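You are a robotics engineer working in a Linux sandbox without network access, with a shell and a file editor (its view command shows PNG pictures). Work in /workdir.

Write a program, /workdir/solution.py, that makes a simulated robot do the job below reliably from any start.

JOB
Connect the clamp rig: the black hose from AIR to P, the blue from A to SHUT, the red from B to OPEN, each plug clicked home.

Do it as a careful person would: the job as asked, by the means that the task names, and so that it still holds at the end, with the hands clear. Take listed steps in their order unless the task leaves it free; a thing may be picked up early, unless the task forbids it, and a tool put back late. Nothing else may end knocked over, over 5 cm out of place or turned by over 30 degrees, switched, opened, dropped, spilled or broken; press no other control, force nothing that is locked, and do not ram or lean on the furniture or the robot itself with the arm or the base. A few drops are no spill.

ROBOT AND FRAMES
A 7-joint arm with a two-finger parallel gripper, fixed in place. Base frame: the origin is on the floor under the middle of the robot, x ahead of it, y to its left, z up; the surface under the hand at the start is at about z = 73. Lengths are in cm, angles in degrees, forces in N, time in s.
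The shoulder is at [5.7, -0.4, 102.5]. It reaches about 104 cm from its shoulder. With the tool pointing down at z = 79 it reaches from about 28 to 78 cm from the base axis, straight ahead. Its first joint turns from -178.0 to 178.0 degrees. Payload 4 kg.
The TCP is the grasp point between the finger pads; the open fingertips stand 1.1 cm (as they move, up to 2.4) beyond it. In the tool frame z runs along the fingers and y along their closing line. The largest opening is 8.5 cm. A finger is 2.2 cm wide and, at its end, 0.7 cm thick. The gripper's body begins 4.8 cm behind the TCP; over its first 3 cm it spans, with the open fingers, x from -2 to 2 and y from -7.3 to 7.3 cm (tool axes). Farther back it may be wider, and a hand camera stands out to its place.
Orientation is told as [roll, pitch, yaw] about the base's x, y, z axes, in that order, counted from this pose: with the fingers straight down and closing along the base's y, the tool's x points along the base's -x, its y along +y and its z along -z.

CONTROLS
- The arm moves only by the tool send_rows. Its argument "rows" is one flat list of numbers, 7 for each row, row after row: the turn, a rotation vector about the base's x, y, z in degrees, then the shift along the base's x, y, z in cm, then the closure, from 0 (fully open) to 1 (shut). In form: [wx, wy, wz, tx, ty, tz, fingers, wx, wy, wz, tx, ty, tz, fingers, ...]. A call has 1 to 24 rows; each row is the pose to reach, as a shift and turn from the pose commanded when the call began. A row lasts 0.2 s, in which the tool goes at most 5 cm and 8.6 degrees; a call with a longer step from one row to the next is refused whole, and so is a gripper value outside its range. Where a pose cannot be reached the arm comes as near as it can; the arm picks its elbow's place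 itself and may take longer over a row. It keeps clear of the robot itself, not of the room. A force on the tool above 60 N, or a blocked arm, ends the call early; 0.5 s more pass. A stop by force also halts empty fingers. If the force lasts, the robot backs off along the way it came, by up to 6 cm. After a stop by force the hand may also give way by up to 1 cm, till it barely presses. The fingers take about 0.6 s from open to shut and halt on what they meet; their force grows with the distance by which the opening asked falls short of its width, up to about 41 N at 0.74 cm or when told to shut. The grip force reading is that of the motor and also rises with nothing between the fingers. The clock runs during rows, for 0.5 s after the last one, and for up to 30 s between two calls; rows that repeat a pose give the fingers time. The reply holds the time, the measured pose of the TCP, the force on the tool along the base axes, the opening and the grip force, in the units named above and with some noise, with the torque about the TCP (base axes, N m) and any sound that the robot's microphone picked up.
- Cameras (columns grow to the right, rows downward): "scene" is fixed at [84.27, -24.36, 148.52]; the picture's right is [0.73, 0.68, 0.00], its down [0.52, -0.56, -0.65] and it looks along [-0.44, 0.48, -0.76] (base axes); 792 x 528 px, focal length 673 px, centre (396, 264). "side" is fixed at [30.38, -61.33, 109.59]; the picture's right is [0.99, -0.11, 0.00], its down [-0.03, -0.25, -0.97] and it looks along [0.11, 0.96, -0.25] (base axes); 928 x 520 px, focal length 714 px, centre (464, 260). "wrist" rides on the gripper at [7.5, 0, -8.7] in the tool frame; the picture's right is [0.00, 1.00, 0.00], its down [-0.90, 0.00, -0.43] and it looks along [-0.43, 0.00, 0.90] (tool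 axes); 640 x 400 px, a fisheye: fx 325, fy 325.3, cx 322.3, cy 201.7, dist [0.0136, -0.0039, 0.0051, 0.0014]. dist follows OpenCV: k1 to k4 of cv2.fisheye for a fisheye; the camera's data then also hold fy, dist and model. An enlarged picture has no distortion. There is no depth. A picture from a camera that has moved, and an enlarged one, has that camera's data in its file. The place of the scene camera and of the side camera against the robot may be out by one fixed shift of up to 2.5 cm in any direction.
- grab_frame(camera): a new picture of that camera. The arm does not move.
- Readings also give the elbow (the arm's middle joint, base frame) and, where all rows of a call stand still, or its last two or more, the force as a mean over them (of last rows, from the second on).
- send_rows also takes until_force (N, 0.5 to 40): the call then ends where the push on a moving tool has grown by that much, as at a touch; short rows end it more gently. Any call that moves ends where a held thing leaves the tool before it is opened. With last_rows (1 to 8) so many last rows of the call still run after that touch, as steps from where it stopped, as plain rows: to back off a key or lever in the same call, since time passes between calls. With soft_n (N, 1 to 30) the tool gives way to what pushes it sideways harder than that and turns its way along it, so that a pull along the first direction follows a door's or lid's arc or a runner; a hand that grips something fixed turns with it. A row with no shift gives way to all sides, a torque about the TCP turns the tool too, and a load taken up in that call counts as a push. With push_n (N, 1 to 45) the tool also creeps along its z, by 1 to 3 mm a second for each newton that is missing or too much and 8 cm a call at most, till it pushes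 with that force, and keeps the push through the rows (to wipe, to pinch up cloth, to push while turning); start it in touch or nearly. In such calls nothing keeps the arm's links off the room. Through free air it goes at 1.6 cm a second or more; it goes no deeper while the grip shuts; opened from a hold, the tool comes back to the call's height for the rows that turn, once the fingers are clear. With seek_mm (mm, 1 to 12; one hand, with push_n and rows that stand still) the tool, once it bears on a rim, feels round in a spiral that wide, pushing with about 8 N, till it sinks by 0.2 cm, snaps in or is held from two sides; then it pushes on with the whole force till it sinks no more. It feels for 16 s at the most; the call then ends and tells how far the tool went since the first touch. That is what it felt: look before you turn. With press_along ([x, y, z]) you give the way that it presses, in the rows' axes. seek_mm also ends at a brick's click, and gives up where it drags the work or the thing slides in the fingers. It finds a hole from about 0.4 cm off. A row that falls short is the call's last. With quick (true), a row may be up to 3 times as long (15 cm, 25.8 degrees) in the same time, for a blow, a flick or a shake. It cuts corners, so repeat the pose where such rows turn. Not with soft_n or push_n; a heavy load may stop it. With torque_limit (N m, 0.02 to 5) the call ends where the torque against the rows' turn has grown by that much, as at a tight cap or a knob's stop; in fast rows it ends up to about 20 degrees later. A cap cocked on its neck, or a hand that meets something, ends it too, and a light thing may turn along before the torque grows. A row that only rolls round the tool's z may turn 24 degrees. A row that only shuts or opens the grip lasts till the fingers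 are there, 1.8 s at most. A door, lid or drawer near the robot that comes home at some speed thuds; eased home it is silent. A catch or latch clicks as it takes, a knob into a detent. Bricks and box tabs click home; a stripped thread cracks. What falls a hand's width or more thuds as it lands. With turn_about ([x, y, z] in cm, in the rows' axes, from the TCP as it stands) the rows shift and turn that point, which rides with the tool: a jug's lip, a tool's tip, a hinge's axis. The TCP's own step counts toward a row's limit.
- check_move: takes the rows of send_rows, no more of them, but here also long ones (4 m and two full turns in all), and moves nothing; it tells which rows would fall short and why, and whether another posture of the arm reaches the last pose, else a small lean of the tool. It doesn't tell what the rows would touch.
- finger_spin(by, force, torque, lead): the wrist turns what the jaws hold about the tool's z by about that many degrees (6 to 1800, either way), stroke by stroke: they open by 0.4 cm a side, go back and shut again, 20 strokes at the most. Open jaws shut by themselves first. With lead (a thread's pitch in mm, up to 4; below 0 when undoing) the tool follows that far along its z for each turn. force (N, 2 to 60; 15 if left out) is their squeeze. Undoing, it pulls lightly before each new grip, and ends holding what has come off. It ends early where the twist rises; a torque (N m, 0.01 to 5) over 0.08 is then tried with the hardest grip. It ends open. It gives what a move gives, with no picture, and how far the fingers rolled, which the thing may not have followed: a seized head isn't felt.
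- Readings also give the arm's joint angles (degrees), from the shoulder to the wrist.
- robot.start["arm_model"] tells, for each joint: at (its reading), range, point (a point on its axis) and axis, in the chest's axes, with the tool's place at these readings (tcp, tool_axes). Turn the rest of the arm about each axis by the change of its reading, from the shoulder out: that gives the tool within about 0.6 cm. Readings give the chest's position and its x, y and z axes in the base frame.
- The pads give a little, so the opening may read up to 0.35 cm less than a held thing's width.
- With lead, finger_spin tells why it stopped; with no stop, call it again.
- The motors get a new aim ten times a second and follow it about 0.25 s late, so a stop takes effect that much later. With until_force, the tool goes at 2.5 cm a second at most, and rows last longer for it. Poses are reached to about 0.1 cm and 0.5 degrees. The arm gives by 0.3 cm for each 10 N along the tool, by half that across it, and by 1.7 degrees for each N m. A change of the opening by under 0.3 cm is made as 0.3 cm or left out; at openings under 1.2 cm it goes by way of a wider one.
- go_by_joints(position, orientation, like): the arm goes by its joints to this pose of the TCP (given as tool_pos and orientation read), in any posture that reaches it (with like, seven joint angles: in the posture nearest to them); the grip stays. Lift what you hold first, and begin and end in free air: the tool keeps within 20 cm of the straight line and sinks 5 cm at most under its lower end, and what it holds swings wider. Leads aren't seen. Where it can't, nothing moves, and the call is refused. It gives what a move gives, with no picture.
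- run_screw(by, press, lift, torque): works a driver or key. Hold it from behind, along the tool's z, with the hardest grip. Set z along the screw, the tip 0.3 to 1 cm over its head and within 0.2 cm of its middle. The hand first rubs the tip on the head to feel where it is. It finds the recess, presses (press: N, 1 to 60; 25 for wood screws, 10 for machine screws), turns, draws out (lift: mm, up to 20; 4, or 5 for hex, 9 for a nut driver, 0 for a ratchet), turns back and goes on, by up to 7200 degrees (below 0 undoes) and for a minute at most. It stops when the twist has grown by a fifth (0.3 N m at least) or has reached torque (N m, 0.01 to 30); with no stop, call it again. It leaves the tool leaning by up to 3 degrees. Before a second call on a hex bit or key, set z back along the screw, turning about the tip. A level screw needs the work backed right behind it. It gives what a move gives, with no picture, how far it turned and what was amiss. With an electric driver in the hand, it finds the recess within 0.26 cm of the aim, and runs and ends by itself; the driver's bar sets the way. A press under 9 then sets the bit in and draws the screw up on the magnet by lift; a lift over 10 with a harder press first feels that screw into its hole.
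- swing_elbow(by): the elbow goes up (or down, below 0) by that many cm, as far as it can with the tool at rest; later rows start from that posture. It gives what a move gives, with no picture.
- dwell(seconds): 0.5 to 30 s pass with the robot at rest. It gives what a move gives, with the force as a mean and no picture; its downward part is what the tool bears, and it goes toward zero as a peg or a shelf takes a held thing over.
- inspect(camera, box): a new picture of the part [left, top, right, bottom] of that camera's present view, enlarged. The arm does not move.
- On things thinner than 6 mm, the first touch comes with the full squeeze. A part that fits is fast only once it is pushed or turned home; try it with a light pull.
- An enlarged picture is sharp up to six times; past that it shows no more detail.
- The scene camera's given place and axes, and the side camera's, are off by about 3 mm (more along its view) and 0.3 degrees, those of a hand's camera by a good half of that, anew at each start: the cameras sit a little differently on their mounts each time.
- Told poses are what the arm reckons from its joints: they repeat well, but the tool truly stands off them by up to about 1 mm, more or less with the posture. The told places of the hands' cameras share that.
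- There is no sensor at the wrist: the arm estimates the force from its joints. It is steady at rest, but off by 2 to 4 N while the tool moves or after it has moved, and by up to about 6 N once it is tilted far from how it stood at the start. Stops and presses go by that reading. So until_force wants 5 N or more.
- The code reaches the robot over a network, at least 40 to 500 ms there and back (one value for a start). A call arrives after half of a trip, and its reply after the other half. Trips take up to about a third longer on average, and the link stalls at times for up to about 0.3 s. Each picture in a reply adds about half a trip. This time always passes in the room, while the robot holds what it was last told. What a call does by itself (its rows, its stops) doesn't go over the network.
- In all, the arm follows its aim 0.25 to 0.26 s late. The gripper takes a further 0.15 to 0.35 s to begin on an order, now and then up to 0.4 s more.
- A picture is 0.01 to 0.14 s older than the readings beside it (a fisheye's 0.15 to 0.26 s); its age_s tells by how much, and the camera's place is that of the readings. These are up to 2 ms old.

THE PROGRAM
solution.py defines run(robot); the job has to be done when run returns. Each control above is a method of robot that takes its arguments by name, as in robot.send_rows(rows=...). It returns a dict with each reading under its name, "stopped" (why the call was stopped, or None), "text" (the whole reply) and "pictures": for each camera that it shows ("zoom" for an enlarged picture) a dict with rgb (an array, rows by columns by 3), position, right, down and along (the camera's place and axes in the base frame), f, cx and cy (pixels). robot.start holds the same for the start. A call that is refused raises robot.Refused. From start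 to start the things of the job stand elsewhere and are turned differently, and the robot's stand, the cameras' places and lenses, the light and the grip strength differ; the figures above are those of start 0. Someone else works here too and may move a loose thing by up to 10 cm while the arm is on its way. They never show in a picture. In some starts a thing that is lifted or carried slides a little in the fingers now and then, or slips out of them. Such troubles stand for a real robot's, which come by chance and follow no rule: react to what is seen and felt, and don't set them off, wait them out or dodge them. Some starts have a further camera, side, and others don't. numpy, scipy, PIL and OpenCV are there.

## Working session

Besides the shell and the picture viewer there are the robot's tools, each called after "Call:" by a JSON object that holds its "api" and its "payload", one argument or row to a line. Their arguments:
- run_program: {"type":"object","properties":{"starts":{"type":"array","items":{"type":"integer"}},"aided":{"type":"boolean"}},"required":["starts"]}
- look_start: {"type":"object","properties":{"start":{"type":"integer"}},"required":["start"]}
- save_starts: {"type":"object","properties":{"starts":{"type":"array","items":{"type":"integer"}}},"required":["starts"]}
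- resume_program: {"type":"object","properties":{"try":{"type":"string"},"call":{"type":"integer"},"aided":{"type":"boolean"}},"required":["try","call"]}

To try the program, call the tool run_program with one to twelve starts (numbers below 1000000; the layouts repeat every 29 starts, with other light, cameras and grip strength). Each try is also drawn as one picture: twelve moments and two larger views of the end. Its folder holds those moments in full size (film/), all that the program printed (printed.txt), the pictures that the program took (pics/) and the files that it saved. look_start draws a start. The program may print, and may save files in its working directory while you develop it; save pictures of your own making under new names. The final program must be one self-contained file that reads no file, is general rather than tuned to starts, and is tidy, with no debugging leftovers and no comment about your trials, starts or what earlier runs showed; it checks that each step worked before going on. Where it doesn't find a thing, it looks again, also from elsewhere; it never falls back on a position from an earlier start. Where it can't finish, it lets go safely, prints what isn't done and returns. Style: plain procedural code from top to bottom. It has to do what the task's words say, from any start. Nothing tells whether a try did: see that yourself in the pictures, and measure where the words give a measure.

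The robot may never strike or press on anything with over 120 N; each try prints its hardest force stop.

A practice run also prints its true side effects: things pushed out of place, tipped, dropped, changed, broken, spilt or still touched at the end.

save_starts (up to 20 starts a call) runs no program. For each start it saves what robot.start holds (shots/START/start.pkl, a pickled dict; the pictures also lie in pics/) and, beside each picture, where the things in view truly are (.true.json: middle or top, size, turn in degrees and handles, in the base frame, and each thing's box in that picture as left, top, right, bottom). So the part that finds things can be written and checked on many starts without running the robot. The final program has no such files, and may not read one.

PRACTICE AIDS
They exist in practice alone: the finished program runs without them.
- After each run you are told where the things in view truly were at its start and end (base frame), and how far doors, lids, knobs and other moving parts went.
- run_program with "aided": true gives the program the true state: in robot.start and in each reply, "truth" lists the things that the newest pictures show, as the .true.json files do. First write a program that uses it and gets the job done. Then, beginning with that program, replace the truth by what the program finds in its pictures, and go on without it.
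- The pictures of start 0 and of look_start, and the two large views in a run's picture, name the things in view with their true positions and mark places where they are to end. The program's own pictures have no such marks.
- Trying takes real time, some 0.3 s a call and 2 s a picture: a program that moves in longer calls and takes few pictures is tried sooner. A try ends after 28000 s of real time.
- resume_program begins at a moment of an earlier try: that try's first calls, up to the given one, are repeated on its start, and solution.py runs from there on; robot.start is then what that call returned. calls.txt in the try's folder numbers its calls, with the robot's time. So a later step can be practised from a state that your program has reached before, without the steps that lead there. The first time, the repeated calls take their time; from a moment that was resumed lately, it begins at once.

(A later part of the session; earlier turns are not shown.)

```bash
cd /workdir; ls; wc -l src/*; cat src/a_head.py src/b_vision.py
```

```text
body.py
build.sh
dev.py
final.py
fk.py
geo.py
lg.sh
lib0.py
lib1.py
m.py
mont.py
par.sh
pics
runs
shots
solution.py
src
src_013
start0
summary.txt
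t1.py
t10.py
t11.py
t12.py
t13.py
t14.py
t15.py
t16.py
t17.py
t18.py
t19.py
t2.py
t20.py
t21.py
t3.py
t4.py
t5.py
t6.py
t7.py
t8.py
t9.py
tmp
  134 src/a_head.py
  307 src/b_vision.py
  319 src/c_plan.py
  131 src/d_motion.py
  259 src/e_job.py
   90 src/z_dev.py
 1240 total
"""Connect the clamp rig: black hose AIR-P, blue hose A-SHUT, red hose B-OPEN.

Lengths are in cm, angles in degrees.  A pose is (position, 3x3 axes).  A plug is
(centre of its body, unit axis towards its tip).
"""
import cv2
import numpy as np
from scipy import ndimage
from scipy.spatial.transform import Rotation

HOSES = [("black", "AIR", "P"), ("blue", "A", "SHUT"), ("red", "B", "OPEN")]
COLOURS = {socket: colour for colour, *ends in HOSES for socket in ends}
PARTNERS = {socket: other for _, *ends in HOSES for socket, other in zip(ends, ends[::-1])}
TABLE_Z = 73.0
UP = np.array([0.0, 0.0, 1.0])
TOOL_DOWN = np.diag([-1.0, 1.0, -1.0])
BEARINGS = np.arange(0, 360, 10.0)

# The rig in its own frame, whose origin lies on the table under the middle of the plate.
SOCKETS = {"AIR": (-9.97, -0.8, 6.0), "P": (-2.65, -5.1, 6.0), "A": (2.15, -5.1, 6.0),
           "SHUT": (-3.85, 5.15, 6.6), "B": (6.95, -5.1, 6.0), "OPEN": (5.15, 5.1, 6.6)}
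PLATE = (-13.5, 13.5, -9.5, 9.5, 1.0)
BLOCKS = [(-4.9, 9.15, -6.85, -3.35, 4.5), (9.2, 11.7, -6.7, -3.7, 4.2), (11.7, 14.7, -6.9, -3.5, 4.5),
          (-12.2, -7.7, -2.6, 8.0, 4.5), (-11.9, -7.9, 3.2, 7.2, 7.3), (-5.25, 6.55, 3.2, 7.1, 5.2),
          (6.6, 10.0, 3.6, 6.6, 4.3), (11.3, 13.3, 3.1, 6.8, 4.6)]

# Turned parts, along their axes.  Faces: (place, radius, radius of what stands out of it, way it faces).
# Rings: (place, radius).  Sides: (from, to, radius).
PLUG_FACES = [(2.5, 0.17, 0.0, 1), (1.3, 0.62, 0.29, 1), (-1.3, 0.59, 0.45, -1), (-2.0, 0.35, 0.3, -1)]
PLUG_RINGS = [(2.36, 0.29), (1.99, 0.29), (1.76, 0.29), (-1.2, 0.68), (-1.91, 0.45)]
PLUG_SIDES = [(2.0, 2.36, 0.29), (1.4, 1.76, 0.29), (-1.91, -1.3, 0.45)]
BODY_SIDE = (-1.2, 1.24, 0.68)
SOCKET_FACES = [(0.0, 0.36, 0.0, 1), (0.0, 0.425, 0.0, 1), (-0.04, 0.73, 0.0, 1)]
SOCKET_RINGS = [(0.0, 0.36), (0.0, 0.425), (-0.04, 0.73)]
SOCKET_SIDES = [(-0.8, -0.07, 0.75)]
PLUG_TIP, PLUG_FRONT, PLUG_FERRULE, PLUG_REAR = 2.5, 1.3, -1.7, -2.0
HOSE_LENGTH, LOOP_WIDTH, LOOP_CURL = 32.0, 6.6, 18.0

# The scores above which the pictures are taken to show a thing.
PLUG_MARK, NEAR_MARK, SEATED_MARK, HELD_MARK = 3.0, 2.7, 2.3, 4.5
RIG_MARK, SOCKET_MARK, WALL_MARK = 0.45, 0.25, 0.15

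# The arm, and the hand as boxes (x, |y|, z ranges in the tool's frame); the fingers' y counts from their pads.
SHOULDER = np.array([6.0, 0.0, 102.5])
UPPER_ARM, FOREARM, WRIST_TO_TCP = 42.07, 31.4, 30.95
FINGER_BOXES = [(-1.1, 1.1, 0, 0.8, 1.5, 2.43), (-1.1, 1.1, 0, 1.3, -1.4, 1.5),
                (-1.4, 1.4, 0, 3.0, -3.4, -1.4), (-2.0, 2.0, 0, 4.2, -5.0, -3.4)]
BODY_BOXES = [(-2.0, 2.0, 0, 6.6, -10.4, -5.0), (-3.75, 3.75, 0, 3.75, -31.0, -10.4),
              (-5.4, -3.1, 0, 1.7, -12.3, -8.3), (3.75, 9.8, 0, 2.2, -12.4, -8.5),
              (3.3, 7.7, 0, 4.3, -16.5, -14.2)]
PAD_CORNER = np.array([-1.1, 0.0, 2.43])
FULL_OPENING, GAP = 8.5, 2.7
TETHER_Z, HIGH_Z, CARRY_Z = TABLE_Z + 17, TABLE_Z + 28, TABLE_Z + 38
HOVER = 5.5
TOO_COSTLY = 13.0
MOST_TRIES = 5


# ---------------------------------------------------------------- geometry

def unit(v):
    return v / (np.linalg.norm(v, axis=-1, keepdims=True) + 1e-12)


def dot(a, b):
    return np.sum(a * b, axis=-1, keepdims=True)


def turn(vector):
    return Rotation.from_rotvec(vector, degrees=True).as_matrix()


def turn_between(axes, other):
    return Rotation.from_matrix(other @ np.swapaxes(axes, -1, -2)).as_rotvec(degrees=True)


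def heading(angle):
    angle = np.radians(angle)
    return np.stack([np.cos(angle), np.sin(angle), np.zeros_like(angle)], -1)


def bearing(v):
    return np.degrees(np.arctan2(v[..., 1], v[..., 0]))


def wrap(angle):
    return (angle + 180) % 360 - 180


def angle_between(a, b):
    return np.degrees(np.arccos(np.clip(dot(unit(a), unit(b))[..., 0], -1, 1)))


def span(a, b):
    """The level distance between two places."""
    return np.linalg.norm(a[..., :2] - b[..., :2], axis=-1)


def at_height(position, z):
    return position * [1, 1, 0] + z * UP


def across(axis):
    """Two unit vectors at right angles to the axis and to each other."""
    first = unit(np.cross(axis, UP if abs(axis[2]) < 0.8 else [1.0, 0, 0]))
    return first, np.cross(axis, first)


def ramp(x, low, high):
    return np.clip((x - low) / (high - low), 0, 1)


def lattice(*steps):
    return np.stack(np.meshgrid(*steps, indexing="ij"), -1)


def on_rig(rig, points):
    """Points of the rig's frame in the base frame; rig is (x, y, z, yaw)."""
    return rig[:3] + np.asarray(points, float) @ turn(rig[3] * UP).T


def maximise(score, spread, rounds=10, count=200):
    """Cross-entropy search round zero.  score rates rows of parameters."""
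    rng = np.random.default_rng(0)
    best, mean, shape = np.zeros(len(spread)), np.zeros(len(spread)), np.diag(np.square(spread))
    for _ in range(rounds):
        tries = np.vstack([best, mean, rng.multivariate_normal(mean, shape, count)])
        marks = score(tries)
        elite = tries[np.argsort(-marks)[:count // 8]]
        best, steps = elite[0], elite - mean
        mean, shape = elite.mean(0), 0.2 * shape + 0.8 * steps.T @ steps / len(elite)
    return best, marks.max()


# ---------------------------------------------------------------- pictures

def view_of(picture, distance):
    """A picture with its camera and its colour maps, for things at about this distance."""
    u, _, vt = np.linalg.svd(np.array([picture[k] for k in ("right", "down", "along")], float))
    scale = picture["f"] / distance
    view = {"eye": np.array(picture["position"], float), "axes": u @ vt, "scale": scale,
            "focal": np.array([picture["f"], picture.get("fy", picture["f"])]),
            "centre": np.array([picture["cx"], picture["cy"]]),
            "dist": picture["dist"] if picture.get("model") == "fisheye" else None}
    rgb = picture["rgb"].astype(np.float32)
    log = np.log(blur(rgb, 0.7) + 8)
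    r, g, b = cv2.split(log)
    red = ramp(r - g, 0.45, 0.8) * ramp(g - b, 0.75, 0.5)
    blue = ramp(b - r, 0.3, 0.7) * ramp(b - g, 0.0, 0.12)
    brass = ramp(g - b, 0.22, 0.5) * ramp(r - g, -0.05, 0.08) * (1 - red)
    light = log.max(2)
    green = ramp(g - (r + b) / 2, 0.04, 0.14)
    black = ramp(np.float32(np.percentile(light[::4, ::4], 65)) - light, 0.1, 1.2) ** 0.8
    black *= (1 - 0.8 * green) * (1 - red) * (1 - blue) * (1 - brass)
    view.update(red=red, blue=blue, black=black, brass=brass, rgb=rgb)
    return view


def blur(image, sigma):
    return cv2.GaussianBlur(image, (0, 0), max(sigma, 0.3))


def project(view, points):
    q = (points - view["eye"]) @ view["axes"].T
    if view["dist"] is None:
        gain = 1 / np.maximum(q[..., 2], 1e-3)
    else:
        radius = np.hypot(q[..., 0], q[..., 1]) + 1e-9
        theta = np.arctan2(radius, q[..., 2])
        gain = theta * np.polyval([*view["dist"][::-1], 1], theta ** 2) / radius
    return view["centre"] + view["focal"] * q[..., :2] * gain[..., None]


def sample(view, image, points, outside=0.0):
    """The image's values where the points show."""
    pixels = project(view, points).astype(np.float32).reshape(-1, 2)
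    count = len(pixels)
    pixels = np.vstack([pixels, np.zeros((-count % 1024, 2), np.float32)]).reshape(-1, 1024, 2)
    values = cv2.remap(image, pixels.clip(-9, 9999), None, cv2.INTER_LINEAR, borderValue=(outside,) * 3)
    return values.reshape(-1, *image.shape[2:])[:count].reshape(*points.shape[:-1], *image.shape[2:])


def facing(view, centres, axes):
    """For turned parts: their frames, as rows (axis, towards the camera, sideways)."""
    sight = view["eye"] - centres
    near = unit(sight - dot(sight, axes) * axes)
    return np.stack([axes, near, np.cross(axes, near)], -2)


def edge_model(faces, rings, sides, spacing):
    """The edges of a turned part as rows of (place, near, near if seen from beyond, side, on a circle)."""
    rows = []
    for place, radius, inner, way in faces + [(*ring, ring[1], 1) for ring in rings]:
        count = int(3 * radius / spacing) + 2
        for side in radius * np.sin(np.radians(np.linspace(-68, 68, count))):
            rim = np.sqrt(radius ** 2 - side ** 2)
            in_sight = np.sqrt(inner ** 2 - side ** 2) if abs(side) < inner else -rim
            rows.append((place, *(rim, in_sight)[::way], side, 1))
    for start, end, radius in sides:
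        for place in np.arange(start + spacing / 2, end, spacing):
            rows += [(place, 0, 0, radius, 0), (place, 0, 0, -radius, 0)]
    return np.array(rows, float)


PLUG_EDGES = edge_model(PLUG_FACES, PLUG_RINGS, PLUG_SIDES + [BODY_SIDE], 0.2)
HELD_EDGES = edge_model(PLUG_FACES, PLUG_RINGS, PLUG_SIDES, 0.1)
SOCKET_EDGES = edge_model(SOCKET_FACES, SOCKET_RINGS, SOCKET_SIDES, 0.2)


def edge_points(view, model, centres, axes):
    """The points and tangents of a turned part's edges, for each of its poses."""
    place, near, near_beyond, side, circle = model.T
    near = np.where(dot(view["eye"] - centres, axes) > place, near_beyond, near)
    frames = facing(view, centres, axes)
    points = np.stack(np.broadcast_arrays(place, near, side), -1) @ frames
    tangents = np.stack(np.broadcast_arrays(1 - circle, -side * circle, near * circle), -1) @ frames
    return centres[..., None, :] + points, tangents


def edge_score(view, model, centres, axes, gap):
    """Mean contrast across the edges of a turned part, for each of its poses."""
    if gap not in view:
        view[gap] = blur(view["rgb"], 0.7 * gap * view["scale"])
    points, tangents = edge_points(view, model, centres, axes)
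    normals = gap * unit(np.cross(tangents, points - view["eye"]))
    step = sample(view, view[gap], points + normals, np.nan) - sample(view, view[gap], points - normals, np.nan)
    contrast = np.nan_to_num(np.linalg.norm(step, axis=-1))
    return 0.4 * np.log1p(contrast / 20).mean(-1)


def plug_template():
    """Rows of (along, near, side, weight of the hose's colour, weight of brass)."""
    patches = [((-1.1, -0.4, 0.4, 1.1), (-0.45, 0, 0.45), 0.7, 1.0, 0.0),
               ((-1.0, 0.0, 1.0), (-1.0, 1.0), 0.0, -0.7, 0.0),
               ((-1.55, -1.8), (-0.25, 0, 0.25), 0.45, -0.3, 0.7),
               ((-1.75,), (-0.85, 0.85), 0.0, -0.2, -0.3),
               ((-2.4, -3.0), (0,), 0.3, 0.3, -0.2),
               ((-2.7,), (-0.75, 0.75), 0.0, -0.2, 0.0),
               ((1.9, 2.3), (0,), 0.3, -0.3, 0.0)]
    return np.array([(place, np.sqrt(max(radius ** 2 - side ** 2, 0)), side,
                      colour / len(places) / len(sides), brass / len(places) / len(sides))
                     for places, sides, radius, colour, brass in patches
                     for place in places for side in sides])


PLUG_TEMPLATE = plug_template()


def colour_score(views, colour, centres, axes):
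    """How much the colours look like a plug (0 to 2), for each pose."""
    total = 0
    for view in views:
        if (colour, "pair") not in view:
            view[colour, "pair"] = blur(np.dstack([view[colour], view["brass"]]), 0.08 * view["scale"])
        spots = centres[..., None, :] + PLUG_TEMPLATE[:, :3] @ facing(view, centres, axes)
        total = total + np.sum(sample(view, view[colour, "pair"], spots) * PLUG_TEMPLATE[:, 3:], (-1, -2))
    return total / len(views)


def plug_score(views, colour, centres, axes):
    """How much colours and edges together look like a plug, for each pose."""
    edges = np.mean([edge_score(view, PLUG_EDGES, centres, axes, 0.05) for view in views], 0)
    return colour_score(views, colour, centres, axes) + 6 * edges


def fit_plug(views, colour, plug):
    """The pose near this one that fits best, first by colours and then by edges too, and its score."""
    for score, shift, tilt in ((colour_score, 0.25, 0.12), (plug_score, 0.1, 0.05)):
        first, second = across(plug[1])

        def poses(x):
            return plug[0] + x[..., :3], unit(plug[1] + x[..., 3:4] * first + x[..., 4:5] * second)

        best, mark = maximise(lambda x: score(views, colour, *poses(x)), [shift] * 3 + [tilt] * 2, 9, 160)
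        plug = poses(best)
    return plug, mark


def ferrule_votes(views, colour, points):
    """How well the views agree that a brass ferrule, with this colour beside it, is at each of the points."""
    votes = 0
    for view in views:
        if (colour, "ferrules") not in view:
            size = 2 * int(1.5 * view["scale"]) + 1
            beside = cv2.dilate(blur(view[colour], 0.4 * view["scale"]), np.ones((size, size), np.uint8))
            brass = blur(view["brass"], 0.3 * view["scale"]) - 0.8 * blur(view["brass"], 0.8 * view["scale"])
            view[colour, "ferrules"] = np.sqrt((brass * beside).clip(0, 0.5))
        votes = votes + sample(view, view[colour, "ferrules"], points)
    return votes


def guess_plugs(views, colour, middle, reach, height):
    """Rough plugs within reach of middle and up to this height over the table, the likeliest first."""
    steps = np.arange(-reach, reach + 0.1, 0.4)
    grid = lattice(middle[0] + steps, middle[1] + steps, TABLE_Z + np.arange(0.6, height, 0.4))
    votes = ndimage.gaussian_filter(ferrule_votes(views, colour, grid), 0.5)
    peaks = (votes == ndimage.maximum_filter(votes, 3)) & (votes > 0)
    nudges = lattice(*[np.linspace(-0.3, 0.3, 7)] * 3).reshape(-1, 3)
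    order = np.arange(400)
    slope = 0.45 - 1.45 * (order + 0.5) / len(order)
    axes = heading(137.5 * order) * np.sqrt(1 - slope ** 2)[:, None] + slope[:, None] * UP
    guesses = []
    for peak in grid[peaks][np.argsort(-votes[peaks])[:100]]:
        ferrule = peak + nudges[ferrule_votes(views, colour, peak + nudges).argmax()]
        centres = ferrule - PLUG_FERRULE * axes
        marks = colour_score(views, colour, centres, axes) - 2 * ramp(centres[:, 2] - TABLE_Z, 0.3, -0.5)
        for _ in range(2):
            best = marks.argmax()
            guesses.append((marks[best], (centres[best], axes[best])))
            marks = np.where(axes @ axes[best] > 0.8, -1, marks)
    return [plug for _, plug in sorted(guesses, key=lambda guess: -guess[0])]


def find_plugs(views, colour, middle, reach, known):
    """The plugs of this colour, other than the known ones, that the views agree on within reach of middle."""
    guesses = [plug for plug in guess_plugs(views, colour, middle, reach, 13) if is_apart(plug, known)]
    plugs = []
    for plug, mark in sorted((fit_plug(views, colour, plug) for plug in guesses[:8]), key=lambda fit: -fit[1]):
        if mark > PLUG_MARK and is_apart(plug, known + plugs):
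            plugs.append(plug)
    return plugs[:2 - len(known)]


def is_apart(plug, others):
    """Whether the plug overlaps none of the others."""
    places = np.linspace(PLUG_REAR, PLUG_FRONT, 9)[:, None]
    points = (plug[0] + places * plug[1])[:, None]
    return all(np.linalg.norm(points - (centre + places * axis), axis=-1).min() > 1.0 for centre, axis in others)


def socket_spots(view):
    """A map that is high on brass patches of a socket's size."""
    if "spots" not in view:
        view["spots"] = blur(view["brass"], 0.5 * view["scale"]) - blur(view["brass"], 1.6 * view["scale"])
    return view["spots"]


def rig_score(views, rigs):
    """How well all six sockets fall on brass, for each row of rig poses."""
    tops = rig_sockets(rigs) - 1.0 * UP
    found = np.mean([sample(view, socket_spots(view), tops) for view in views], 0)
    return np.sqrt(found.clip(0, 1)).mean(-1)


def rig_sockets(rigs):
    axes = Rotation.from_euler("z", rigs[:, 3:], degrees=True).as_matrix()
    return rigs[:, None, :3] + np.array(list(SOCKETS.values())) @ axes.transpose(0, 2, 1)


def search_rig(views, middle, reach):
    """The rig's rough pose within reach of middle, from the pattern of its sockets, and its score."""
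    steps = np.arange(-reach - 12, reach + 12, 0.4)
    grid = lattice(middle[0] + steps, middle[1] + steps, [TABLE_Z + 5.2])[:, :, 0]
    found = np.mean([sample(view, socket_spots(view), grid) for view in views], 0)
    found = np.sqrt(blur(found, 1.0).clip(0, 0.3))
    guesses = []
    for yaw in range(0, 360, 3):
        cells = np.rint(on_rig(np.array([0, 0, 0, yaw]), list(SOCKETS.values()))[:, :2] / 0.4).astype(int)
        total = sum(np.roll(found, -cell, (0, 1)) for cell in cells)
        place = grid.reshape(-1, 3)[total.argmax()]
        guesses.append((total.max(), np.array([place[0], place[1], TABLE_Z, yaw])))
    rig = max(guesses, key=lambda guess: guess[0])[1]
    shift, mark = maximise(lambda x: rig_score(views, rig + x), [0.3, 0.3, 0.3, 2.0])
    return rig + shift, mark


def fit_rig(views, rig):
    """The rig's pose near this one that fits the edges of its sockets best."""
    for gap, spread in ((0.12, 0.2), (0.04, 0.05)):
        def score(x):
            tops = rig_sockets(rig + x)
            return sum(edge_score(view, SOCKET_EDGES, tops, UP + 0 * tops, gap).mean(-1) for view in views)

        rig = rig + maximise(score, [spread, spread, spread, 5 * spread], 7, 120)[0]
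    return rig


def fit_socket(views, top):
    """The top of the socket that the views show near this place, and its score."""
    def score(tops, gap):
        return np.mean([edge_score(view, SOCKET_EDGES, tops, UP + 0 * tops, gap) for view in views], 0)

    steps = np.arange(-0.6, 0.61, 0.08)
    tops = top + lattice(steps, steps, steps[2:-2]).reshape(-1, 3)
    top = tops[np.argmax(score(tops, 0.06) - 0.05 * np.linalg.norm(tops - top, axis=1))]
    for gap in (0.04, 0.02):
        shift, mark = maximise(lambda x: score(top + x, gap), [2 * gap] * 3, 7, 120)
        top = top + shift
    return top, mark


def fit_held(view, colour, expected):
    """The plug between the pads and its score; expected and the answer are in the tool's frame."""
    position, axes = view["tool"]
    rear = expected[0] - PLUG_FRONT * expected[1]
    sight = unit(rear - (view["eye"] - position) @ axes)
    shifts = np.array([np.cross([0, 1.0, 0], sight), sight, [0, 1.0, 0]])
    pitch = np.arctan2(expected[1][0], expected[1][2])

    def poses(x):
        """Rows of (across the view, along the view, sideways, pitch, swing) about the body's rear face."""
        angles = pitch + np.radians(x[..., 3])
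        axis = unit(np.stack([np.sin(angles), np.radians(x[..., 4]), np.cos(angles)], -1))
        return rear * [1, 0, 1] + x[..., :3] @ shifts + PLUG_FRONT * axis, axis

    def score(x, gap):
        centre, axis = poses(x)
        plug = position + centre @ axes.T, axis @ axes.T
        return colour_score([view], colour, *plug) + 12 * edge_score(view, HELD_EDGES, *plug, gap)

    fits = []
    for tilt in (0, -10, 10, -22, 22, -38, 38):
        tries = lattice(np.arange(-2, 2, 0.06), np.arange(-1.6, 1.7, 0.4), [-0.12, 0, 0.12], [tilt], [0]).reshape(-1, 5)
        start = tries[np.argmax(score(tries, 0.06) - 0.2 * np.linalg.norm(tries[:, :2], axis=1))]
        shift, mark = maximise(lambda x: score(start + x, 0.04), [0.04, 0.2, 0.06, 4, 1.5], 7, 120)
        fits.append((mark, start + shift))
    start = max(fits, key=lambda fit: fit[0])[1]
    shift, mark = maximise(lambda x: score(start + x, 0.022), [0.02, 0.08, 0.02, 3, 0.6], 14, 200)
    return poses(start + shift), mark


def find_wall(views, place, away):
    """The straight edge beyond this place, roughly towards away, where the table meets something darker.

    It is given as (outward normal, distance along it), or None where there is no such edge.
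    """
    normals = heading(away + np.arange(-70, 71, 2.0))
    outs, alongs = np.arange(3, 60, 1.0), np.arange(-45, 46, 1.5)
    points = at_height(place, TABLE_Z) + (outs[:, None, None, None] * normals[:, None]
                                          + alongs[:, None] * np.cross(UP, normals)[:, None])
    marks = 0
    for view in views:
        light = sample(view, np.log(blur(view["rgb"][..., 1], 2.0) + 8), points, np.nan)
        drops = np.minimum(light[:-6] - light[4:-2], light[2:-4] - light[6:])
        marks = marks + np.nan_to_num(drops).clip(-0.3, 0.3).mean(-1)
    distances = normals @ place + outs[3:-3, None]
    marks[distances < normals @ SHOULDER + 20] = 0
    out, direction = np.unravel_index(marks.argmax(), marks.shape)
    return (normals[direction], distances[out, direction]) if marks.max() > WALL_MARK else None
```

```bash
cd /workdir; cat src/c_plan.py src/d_motion.py
```

```text
# ---------------------------------------------------------------- poses and paths

def twist(axes):
    """The yaw that the tool would have if it were tilted to point straight down."""
    x, z = axes[..., 0], axes[..., 2]
    return bearing((z - UP) * x[..., 2:] / (z[..., 2:] - 1) - x)


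def upright_tool(yaw):
    forward = -heading(yaw)
    return np.stack([forward, np.cross(-UP, forward), -UP + 0 * forward], -1)


def winding(pose):
    """How far the last joint is turned from its upper limit, which lies at about 0."""
    return (bearing(pose[0] - SHOULDER) - twist(pose[1])) % 360


def within_reach(position, nearest, farthest):
    """The position, drawn in or out to this range of distances from the arm's first axis."""
    radius = span(position, SHOULDER)[..., None]
    return position + heading(bearing(position - SHOULDER)) * (radius.clip(nearest, farthest) - radius)


def blend(pose, other, part):
    """The poses that lie this part of the way from one to the other."""
    return pose[0] + part * (other[0] - pose[0]), turn(part * turn_between(pose[1], other[1])) @ pose[1]


def along(poses):
    """The poses with others in between."""
    return [blend(a, b, part) for a, b in zip(poses, poses[1:]) for part in (0, 0.35, 0.7)] + poses[-1:]


def orbit(pivot, start, end, arc, spin):
    """Upright poses from the start pose to the end position that go round the pivot by arc and turn by spin."""
    poses = []
    for part in np.linspace(0, 1, 2 + int(max(abs(arc) / 30, abs(spin) / 60)))[1:]:
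        radius = span(start[0], pivot) * (1 - part) + span(end, pivot) * part
        position = pivot + radius * heading(bearing(start[0] - pivot) + part * arc)
        poses.append((at_height(position, start[0][2] * (1 - part) + end[2] * part),
                      upright_tool(twist(start[1]) + part * spin)))
    return poses


def holding(plug, side, hold):
    """The tool's pose when it has the plug as in hold and leans off the plug's axis towards side."""
    def frame(axis, towards):
        towards = unit(towards - dot(towards, axis) * axis)
        return np.stack(np.broadcast_arrays(axis, towards, np.cross(axis, towards)), -1)

    axes = frame(plug[1], side) @ np.swapaxes(frame(hold[1], np.cross([0, 1.0, 0], hold[1])), -1, -2)
    return plug[0] - (axes @ hold[0][..., None])[..., 0], axes


def pad_hold(pitch, depth):
    """A plug in the tool's frame, at this pitch to the fingers and so deep inside the pads' corner."""
    sin, cos = np.sin(np.radians(pitch)), np.cos(np.radians(pitch))
    axis, side = np.array([sin, 0, cos]), np.array([cos, 0, -sin])
    return PAD_CORNER + depth * side + min(depth * sin / cos - min(0.6, depth / sin / cos / 2), 0.5) * axis, axis


def seated_plug(rig, socket):
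    return on_rig(rig, SOCKETS[socket]) + PLUG_FRONT * UP, -UP


def seated_ends(cell, socket):
    """The other end of the hose that belongs in this socket, in a list that is empty until that end is home."""
    return [seated_plug(cell["rig"], PARTNERS[socket])] if PARTNERS[socket] in cell["seated"] else []


def over_socket(top, height, lean, hold):
    """The tool's pose with the plug upright and its tip this high over a socket's top."""
    return holding((top + (PLUG_TIP + height) * UP, -UP), heading(lean), hold)


def way_in(pose, axis):
    """The poses by which the empty hand comes down to this one at a plug: high and upright, near, there."""
    steep = max(-axis[2], 0)
    back = unit((1 - steep) * UP - steep * pose[1][..., 2])
    near = pose[0] + 6.5 * back, pose[1]
    high = within_reach(at_height(near[0] + 5 * back, HIGH_Z), 30, 58)
    return [(high, upright_tool(twist(pose[1]))), near, pose]


# ---------------------------------------------------------------- what is in the way

def arch(plug, other):
    """Points on the hose between two plugs."""
    t = np.linspace(0, 1, 40)[:, None]
    a, b = plug[0] + PLUG_REAR * plug[1], other[0] + PLUG_REAR * other[1]
    spread = 2.5 * heading(bearing(b - a))
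    for pull in np.arange(4, 30):
        c, d = a - pull * plug[1] - spread, b - pull * other[1] + spread
        points = (1 - t) ** 3 * a + 3 * t * (1 - t) ** 2 * c + 3 * t ** 2 * (1 - t) * d + t ** 3 * b
        if np.linalg.norm(np.diff(points, axis=0), axis=1).sum() > HOSE_LENGTH:
            break
    return points


def balls(points, radius):
    return np.column_stack([points, np.full(len(points), radius)])


def plug_balls(plug):
    return balls(plug[0] + np.array([-1.6, -0.8, 0, 0.8])[:, None] * plug[1], 0.72)


def obstacles(rig, seated, socket=None):
    """Balls (x, y, z, radius) for what is hard, less the given socket, and for the hoses that are in place."""
    tops = [(x, y, top) for x0, x1, y0, y1, top in BLOCKS
            for x in np.linspace(x0, x1, int(x1 - x0) + 2) for y in np.linspace(y0, y1, int(y1 - y0) + 2)]
    hard = [balls(on_rig(rig, tops), 0.0)]
    hard += [balls(on_rig(rig, [top]) - 0.7 * UP, 0.8) for name, top in SOCKETS.items() if name != socket]
    hard += [plug_balls(seated_plug(rig, name)) for name in seated if name != socket]
    soft = [np.zeros((1, 4))]
    soft += [balls(arch(seated_plug(rig, a), seated_plug(rig, b)), 0.3) for _, a, b in HOSES if {a, b} <= seated]
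    return np.vstack(hard), np.vstack(soft)


def floor_under(rig, points, blocks=()):
    """The height of the table, the rig's plate or one of these blocks under the points."""
    x, y, _ = np.moveaxis((points - rig[:3]) @ turn(rig[3] * UP), -1, 0)
    heights = [top * (x > x0 - 0.3) * (x < x1 + 0.3) * (y > y0 - 0.3) * (y < y1 + 0.3)
               for x0, x1, y0, y1, top in [PLATE, *blocks]]
    return rig[2] + np.max(heights, 0)


def hand_boxes():
    """The hand, its fingers GAP apart, as boxes of (x, |y|, z) ranges."""
    fingers = np.array(FINGER_BOXES) + np.array([0, 0, 1, 1, 0, 0]) * GAP / 2
    return np.vstack([fingers, BODY_BOXES]).reshape(-1, 3, 2).astype(np.float32)


def clearance(pose, things):
    """The least gap between the hand and the balls; it is below zero where they overlap."""
    x, y, z = np.moveaxis((things[:, :3] - pose[0][..., None, :]) @ pose[1], -1, 0).astype(np.float32)
    y, least = abs(y), np.inf
    for (x0, x1), (y0, y1), (z0, z1) in hand_boxes():
        sideways = np.maximum(y0 - y, y - y1) if y0 else y - y1
        outside = np.maximum(np.maximum(x0 - x, x - x1), np.maximum(z0 - z, z - z1))
        least = np.minimum(least, np.maximum(outside, sideways))
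    return np.min(least - things[:, 3], -1)


# ---------------------------------------------------------------- choosing a grasp

def reach_cost(pose, wall):
    """0 where the arm takes the pose with ease, and 20 or more where it cannot or would meet the wall."""
    wrist = pose[0] - WRIST_TO_TCP * pose[1][..., 2]
    line, length = unit(wrist - SHOULDER), np.linalg.norm(wrist - SHOULDER, axis=-1, keepdims=True)
    foot = (UPPER_ARM ** 2 - FOREARM ** 2 + length ** 2) / (2 * length)
    radius = np.sqrt(np.maximum(UPPER_ARM ** 2 - foot ** 2, 0))
    upward = unit(UP - dot(UP, line) * line)
    bend, farthest = 180, np.maximum(pose[0] @ wall[0], wrist @ wall[0])
    for swivel in (-40, -20, 0, 20, 40):
        out = np.cos(np.radians(swivel)) * upward + np.sin(np.radians(swivel)) * np.cross(line, upward)
        elbow = SHOULDER + foot * line + radius * out
        bend = np.minimum(bend, angle_between(wrist - elbow, pose[1][..., 2]) + 0.15 * abs(swivel))
        farthest = np.maximum(farthest, elbow @ wall[0])
    return (np.interp(length[..., 0], [25, 26, 33, 67, 72, 73], [22, 2, 0, 0, 1, 21])
            + np.interp(bend, [105, 116, 122], [0, 1.5, 21.5])
            + np.interp(wall[1] - farthest, [9, 12, 17], [22, 3, 0]))


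def path_cost(cell, poses, hard, soft):
    """How hard the poses are to reach, and how near they bring the hand to things."""
    corners = np.array([(x, sign * y, z) for xs, ys, zs in hand_boxes()
                        for x in xs for y in ys for z in zs for sign in (-1, 1)])
    worst = 0
    for pose in poses:
        points = pose[0][..., None, :] + corners @ np.swapaxes(pose[1], -1, -2)
        height = points[..., 2] - floor_under(cell["rig"], points)
        tips, rest = height[..., :32].min(-1), height[..., 32:].min(-1)
        gap = np.minimum(clearance(pose, hard), rest - 0.4)
        worst = np.maximum(worst, np.stack([
            reach_cost(pose, cell["wall"]), 20 * ramp(tips, 0.05, -0.3),
            np.interp(gap, [-0.2, 0.3, 1.3], [22.5, 2.5, 0]),
            np.interp(clearance(pose, soft), [-1.5, 0, 1.5], [12, 3, 0])]))
    return worst.sum(0)


def footprint_cost(views, pose):
    """How much hose the pictures show where the fingertips would come down."""
    spots = np.array([(x, sign * (GAP / 2 + y), 2.3) for x in (-1, -0.5) for y in (-0.1, 0.4, 0.8) for sign in (-1, 1)])
    points = pose[0][..., None, :] + spots @ np.swapaxes(pose[1], -1, -2)
    seen = [sample(view, view["red"] + view["blue"] + ramp(view["black"], 0.5, 0.9), points) for view in views]
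    return 10 * np.min(seen, 0).mean(-1) if views else 0


def take_costs(cell, plug, others, holds, views):
    """The sides from which the hand may come at a plug, and the cost of each for each hold."""
    hard, soft = obstacles(cell["rig"], cell["seated"])
    hard = np.vstack([hard] + [plug_balls(other) for other in others])
    standing = plug[1][2] < -0.5
    if standing:
        soft = np.vstack([soft] + [balls(arch(plug, other), -0.5) for other in others])
    sides = heading(BEARINGS)[:, :2] @ np.array(across(plug[1]))
    sides = sides[sides[:, 2] > -0.65]
    costs = []
    for hold in holds:
        pose = holding(plug, sides, hold)
        cost = path_cost(cell, along(way_in(pose, plug[1])), hard, soft)
        costs.append(cost if standing else cost + footprint_cost(views, pose) + 2 * (1 - sides[:, 2]))
    return sides, np.array(costs)


def push_cost(cell, socket, hold, leans, heights):
    """The cost of bringing a plug, held so, down into the socket with the hand leaning towards these bearings."""
    hard, soft = obstacles(cell["rig"], cell["seated"], socket)
    plug = seated_plug(cell["rig"], socket)
    soft = np.vstack([soft] + [balls(arch(plug, other), -0.5) for other in seated_ends(cell, socket)])
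    pose = holding(plug, heading(leans), hold)
    above = [(pose[0] + height * UP, pose[1]) for height in heights]
    return path_cost(cell, along(way_in(pose, -UP))[1:] + above, hard, soft)


def standing_plug(rig, socket, direction):
    """How a hose's free end stands on this side of the socket that holds its other end."""
    spot = on_rig(rig, SOCKETS[socket]) + LOOP_WIDTH * heading(direction)
    return at_height(spot, floor_under(rig, spot, BLOCKS) + PLUG_TIP), unit(-UP - 0.15 * heading(direction))


def landing_costs(cell, socket):
    """For each bearing from a socket, how hard its hose would be to finish if the free end came to stand about there."""
    plugs = [standing_plug(cell["rig"], socket, direction) for direction in BEARINGS[::2]]
    options = grasp_options(dict(cell, seated=cell["seated"] | {socket}), PARTNERS[socket], plugs, [])
    costs = [min([option["cost"] for option in options if option["plug"] is plug], default=TOO_COSTLY)
             + 3 * (plug[0][2] > TABLE_Z + 5) for plug in plugs]
    return np.interp(BEARINGS, BEARINGS[::2], ndimage.gaussian_filter1d(costs, 0.9, mode="wrap"), period=360)


def tether_arc(cell, socket, plug):
    """The way round its seated end, as a signed angle, by which a hose's free end best gets to its socket."""
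    rig = cell["rig"]
    pivot, end = on_rig(rig, SOCKETS[PARTNERS[socket]]), at_height(on_rig(rig, SOCKETS[socket]), TETHER_Z)
    start, soft = (at_height(plug[0], TETHER_Z), TOOL_DOWN), obstacles(rig, cell["seated"])[1]

    def cost(arc):
        gap = min(span(position, soft).min() for position, _ in orbit(pivot, start, end, arc, 0))
        return abs(arc) / 100 + 2 * ramp(gap, 5, 1)

    arc = (bearing(end - pivot) - bearing(plug[0] - pivot)) % 360
    return min(arc, arc - 360, key=cost)


def grasp_options(cell, socket, plugs, views):
    """Ways to take one of the free plugs and push it into the socket."""
    top, anchors = on_rig(cell["rig"], SOCKETS[socket]), seated_ends(cell, socket)
    chord = bearing(on_rig(cell["rig"], SOCKETS[PARTNERS[socket]]) - top)
    shapes = [(pitch, depth) for pitch in (21, 27, 33, 39, 45, 51, 57, 63) for depth in (0.5, 0.8)]
    holds, typical = [pad_hold(*shape) for shape in shapes], pad_hold(39, 0.5)
    heights = [3, 8] if anchors or not cell["seated"] else [8, 18, CARRY_Z - top[2] - 2]
    pushes = np.array([push_cost(cell, socket, hold, BEARINGS, heights) + abs(pitch - 40) / 20 + 2 * (0.8 - depth)
                       for hold, (pitch, depth) in zip(holds, shapes)])
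    landings = None if anchors else landing_costs(cell, socket)
    options = []
    for plug in plugs:
        others = anchors or [other for other in plugs if other is not plug]
        sides, takes = take_costs(cell, plug, others, holds, views)
        costs = takes[:, :, None] + pushes[:, None]
        taking = holding(plug, sides, typical)
        winds = winding(taking)[:, None] + 0 * BEARINGS
        spins = twist(over_socket(top, 0, BEARINGS, typical)[1]) - twist(taking[1])[:, None]
        apart = others[0][0] - plug[0] if others else across(plug[1])[0]
        bends = np.degrees(np.arctan2(np.cross(sides, plug[1]) @ apart, sides @ apart))[:, None] % 360
        if anchors:
            arc, skews = tether_arc(cell, socket, plug), bends - (chord - BEARINGS) % 360
            spins = arc + skews + wrap(spins - arc - skews)
            winds = (winds - spins / 2) % 360 + spins / 2
            beyond = np.maximum(abs(winds - 180), abs(winds - spins - 180)) - 175
            costs += np.interp(beyond, [0, 35, 45], [0, 1.5, 20]) + ((arc - skews) / 200) ** 2 + (skews / 130) ** 2
        else:
            arc = 0
            costs += np.interp(BEARINGS + bends + LOOP_CURL, BEARINGS, landings - landings.min(), period=360)
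        for i, j in zip(*np.nonzero(costs.min(0) < TOO_COSTLY)):
            k = costs[:, i, j].argmin()
            options.append({"cost": costs[k, i, j], "plug": plug, "side": sides[i], "hold": holds[k],
                            "lean": BEARINGS[j], "wind": winds[i, j], "spin": spins[i, j], "arc": arc})
    return options


def wary_cost(cell, option):
    """An option's cost, raised for what it shares with those that have failed."""
    cost = option["cost"]
    for failed in cell["failed"]:
        same_plug = np.linalg.norm(option["plug"][0] - failed["plug"][0]) < 2
        same_grasp = same_plug and angle_between(option["side"], failed["side"]) < 25
        same_lean = abs(wrap(option["lean"] - failed["lean"])) < 15
        cost += 1.5 * same_grasp + 1.5 * same_lean + 4 * (same_grasp and same_lean)
    return cost


def fetch_path(option):
    """The poses from high over a plug down to its grasp."""
    return way_in(holding(option["plug"], option["side"], option["hold"]), option["plug"][1])


def delivery_path(cell, socket, option):
    """The poses from an upright one over the place where a plug was taken to its hovering over the socket."""
    high, near, _ = fetch_path(option)
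    hover = over_socket(on_rig(cell["rig"], SOCKETS[socket]), HOVER, option["lean"], option["hold"])
    for pivot, _ in seated_ends(cell, socket):
        lifted, end = (at_height(near[0], TETHER_Z), high[1]), at_height(hover[0], TETHER_Z)
        arc = option["arc"] + wrap(bearing(end - pivot) - bearing(lifted[0] - pivot) - option["arc"])
        spin = option["spin"] + wrap(twist(hover[1]) - twist(high[1]) - option["spin"])
        return [lifted] + orbit(pivot, lifted, end, arc, spin) + [hover]
    stage = within_reach(at_height(high[0], CARRY_Z), 42, 50), upright_tool(twist(hover[1]))
    return [stage, (at_height(hover[0], CARRY_Z if cell["seated"] else HIGH_Z), hover[1]), hover]


def resting_place(cell, position):
    """A place on the table near this one, in easy reach and clear of the rig and the wall."""
    steps = np.arange(-30, 31.0)
    spots = at_height(position, TABLE_Z) + lattice(steps, steps, [0]).reshape(-1, 3)
    lacks = [abs(span(spots, SHOULDER) - 51) - 4, 22 - span(spots, cell["rig"]),
             spots @ cell["wall"][0] + 22 - cell["wall"][1]]
    return spots[np.argmin(span(spots, position) + 4 * np.maximum(lacks, 0).sum(0))]


# ---------------------------------------------------------------- moving and looking

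def new_cell(robot):
    """What the program knows: the robot's last reply, its hand camera, the rig and the plugs that are home."""
    cell = {"robot": robot, "reply": robot.start, "closure": 0.0, "lens_shift": 0.0,
            "rig": None, "wall": (UP, np.inf), "seated": set(), "failed": []}
    position, axes = tool_pose(cell)
    cell["lens"] = view_of(robot.start["pictures"]["wrist"], 30)
    cell["mount"] = (cell["lens"]["eye"] - position) @ axes, cell["lens"]["axes"] @ axes
    return cell


def tool_pose(cell):
    axes = Rotation.from_euler("xyz", cell["reply"]["orientation"], degrees=True).as_matrix()
    return np.array(cell["reply"]["tool_pos"], float), axes @ TOOL_DOWN


def rows_from(start, poses, closure):
    rows, last = [], np.zeros(3)
    for position, axes in poses:
        short = turn_between(start[1], axes)
        last = min(short, short - 360 * unit(short), key=lambda vector: np.linalg.norm(vector - last))
        rows += [*last, *(position - start[0]), closure]
    return [float(value) for value in rows]


def move(cell, poses, step=4.0, rest=1, **limits):
    """Take the tool through the poses in rows of at most this length.  True if nothing stopped it."""
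    path = [tool_pose(cell)]
    for pose in poses:
        last = path[-1]
        count = 1 + int(max(np.linalg.norm(pose[0] - last[0]) / step,
                            np.linalg.norm(turn_between(last[1], pose[1])) / min(8.0, 3 * step)))
        path += [blend(last, pose, (k + 1) / count) for k in range(count)]
    path += path[-1:] * rest
    for k in range(0, len(path) - 1, 22):
        rows = rows_from(path[k], path[k + 1:k + 23], cell["closure"])
        cell["reply"] = cell["robot"].send_rows(rows=rows, **limits)
        if cell["reply"]["stopped"] or "out of reach" in cell["reply"]["text"]:
            return False
    return True


def shift(cell, vector, **options):
    position, axes = tool_pose(cell)
    return move(cell, [(position + vector, axes)], **options)


def set_opening(cell, opening):
    cell["closure"] = 1 - opening / FULL_OPENING
    move(cell, [], rest=3)


def has_plug(cell):
    return cell["closure"] == 1 and abs(cell["reply"]["width"] - 2 * BODY_SIDE[2]) < 0.2


def in_reach(cell, poses):
    return "every row is in reach" in cell["robot"].check_move(rows=rows_from(tool_pose(cell), poses, 0.0))["text"]


def by_joints(cell, pose, wind):
    """Go by the joints to an upright pose, with the elbow up and the last joint wound as told.  True if it did."""
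    angles = Rotation.from_matrix(pose[1] @ TOOL_DOWN).as_euler("xyz", degrees=True)
    like = np.array([bearing(pose[0] - SHOULDER), 20, 0, 80, 0, 80, np.clip(180 - wind, -175, 175)])
    try:
        cell["reply"] = cell["robot"].go_by_joints(position=pose[0].tolist(), orientation=angles.tolist(),
                                                   like=like.tolist())
    except cell["robot"].Refused:
        return False
    return not cell["reply"]["stopped"]


def rise(cell):
    """Draw the hand back and up, till it is upright and over everything."""
    pose = tool_pose(cell)
    if pose[0][2] < HIGH_Z - 1 or pose[1][2, 2] > -0.99:
        high, near, _ = way_in(pose, -UP)
        if pose[0][2] < TETHER_Z and not move(cell, [near], step=2.0, rest=0):
            shift(cell, 5 * UP, step=2.0)
        if not move(cell, [high]):
            by_joints(cell, high, winding(high))


def travel(cell, pose, wind):
    """Go over everything to a high and upright pose.  True if the tool got there."""
    rise(cell)
    if by_joints(cell, pose, wind):
        return True
    start = tool_pose(cell)
    arc = wrap(bearing(pose[0] - SHOULDER) - bearing(start[0] - SHOULDER))
    return move(cell, orbit(SHOULDER, start, pose[0], arc, arc)) and by_joints(cell, pose, wind)


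def look(cell, target, radius):
    """A view by the hand's camera, enlarged to show this radius round the target."""
    (position, axes), (place, aim) = tool_pose(cell), cell["mount"]
    lens = dict(cell["lens"], eye=position + axes @ place, axes=aim @ axes.T)
    distance, size = np.linalg.norm(target - lens["eye"]), np.array(lens["rgb"].shape[1::-1])
    half = max(int(lens["focal"][0] * np.arctan(radius / distance)), 54)
    if 2 * half < size[1]:
        middle = project(lens, target).clip(half, size - half).astype(int)
        box = [*(middle - half).tolist(), *(middle + half).tolist()]
        view = view_of(cell["robot"].inspect(camera="wrist", box=box)["pictures"]["zoom"], distance)
    else:
        view = view_of(cell["robot"].grab_frame(camera="wrist")["pictures"]["wrist"], distance)
    axes = view["axes"].T @ aim
    view["tool"] = view["eye"] - axes @ place, axes
    view["eye"] = view["eye"] + cell["lens_shift"] * axes[:, 2]
    return view


def survey(cell, middle, target, radius, aside):
    """Views of the target from three places high over middle, the outer two this far to either side."""
    out, (normal, distance) = bearing(middle - SHOULDER), cell["wall"]
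    places = [within_reach(at_height(middle + ahead * heading(out) + left * heading(out + 90), HIGH_Z), 30, 62)
              for ahead, left in ((0, -aside), (0.55 * aside, 0), (0, aside))]
    if span(places[2], tool_pose(cell)[0]) < span(places[0], tool_pose(cell)[0]):
        places.reverse()
    views = []
    for place in places:
        pose = place - max(place @ normal + 16 - distance, 0) * normal, upright_tool(out - 180)
        if views:
            move(cell, [pose], rest=2)
        else:
            travel(cell, pose, winding(pose))
            set_opening(cell, FULL_OPENING)
        views.append(look(cell, target, radius))
    return views
```

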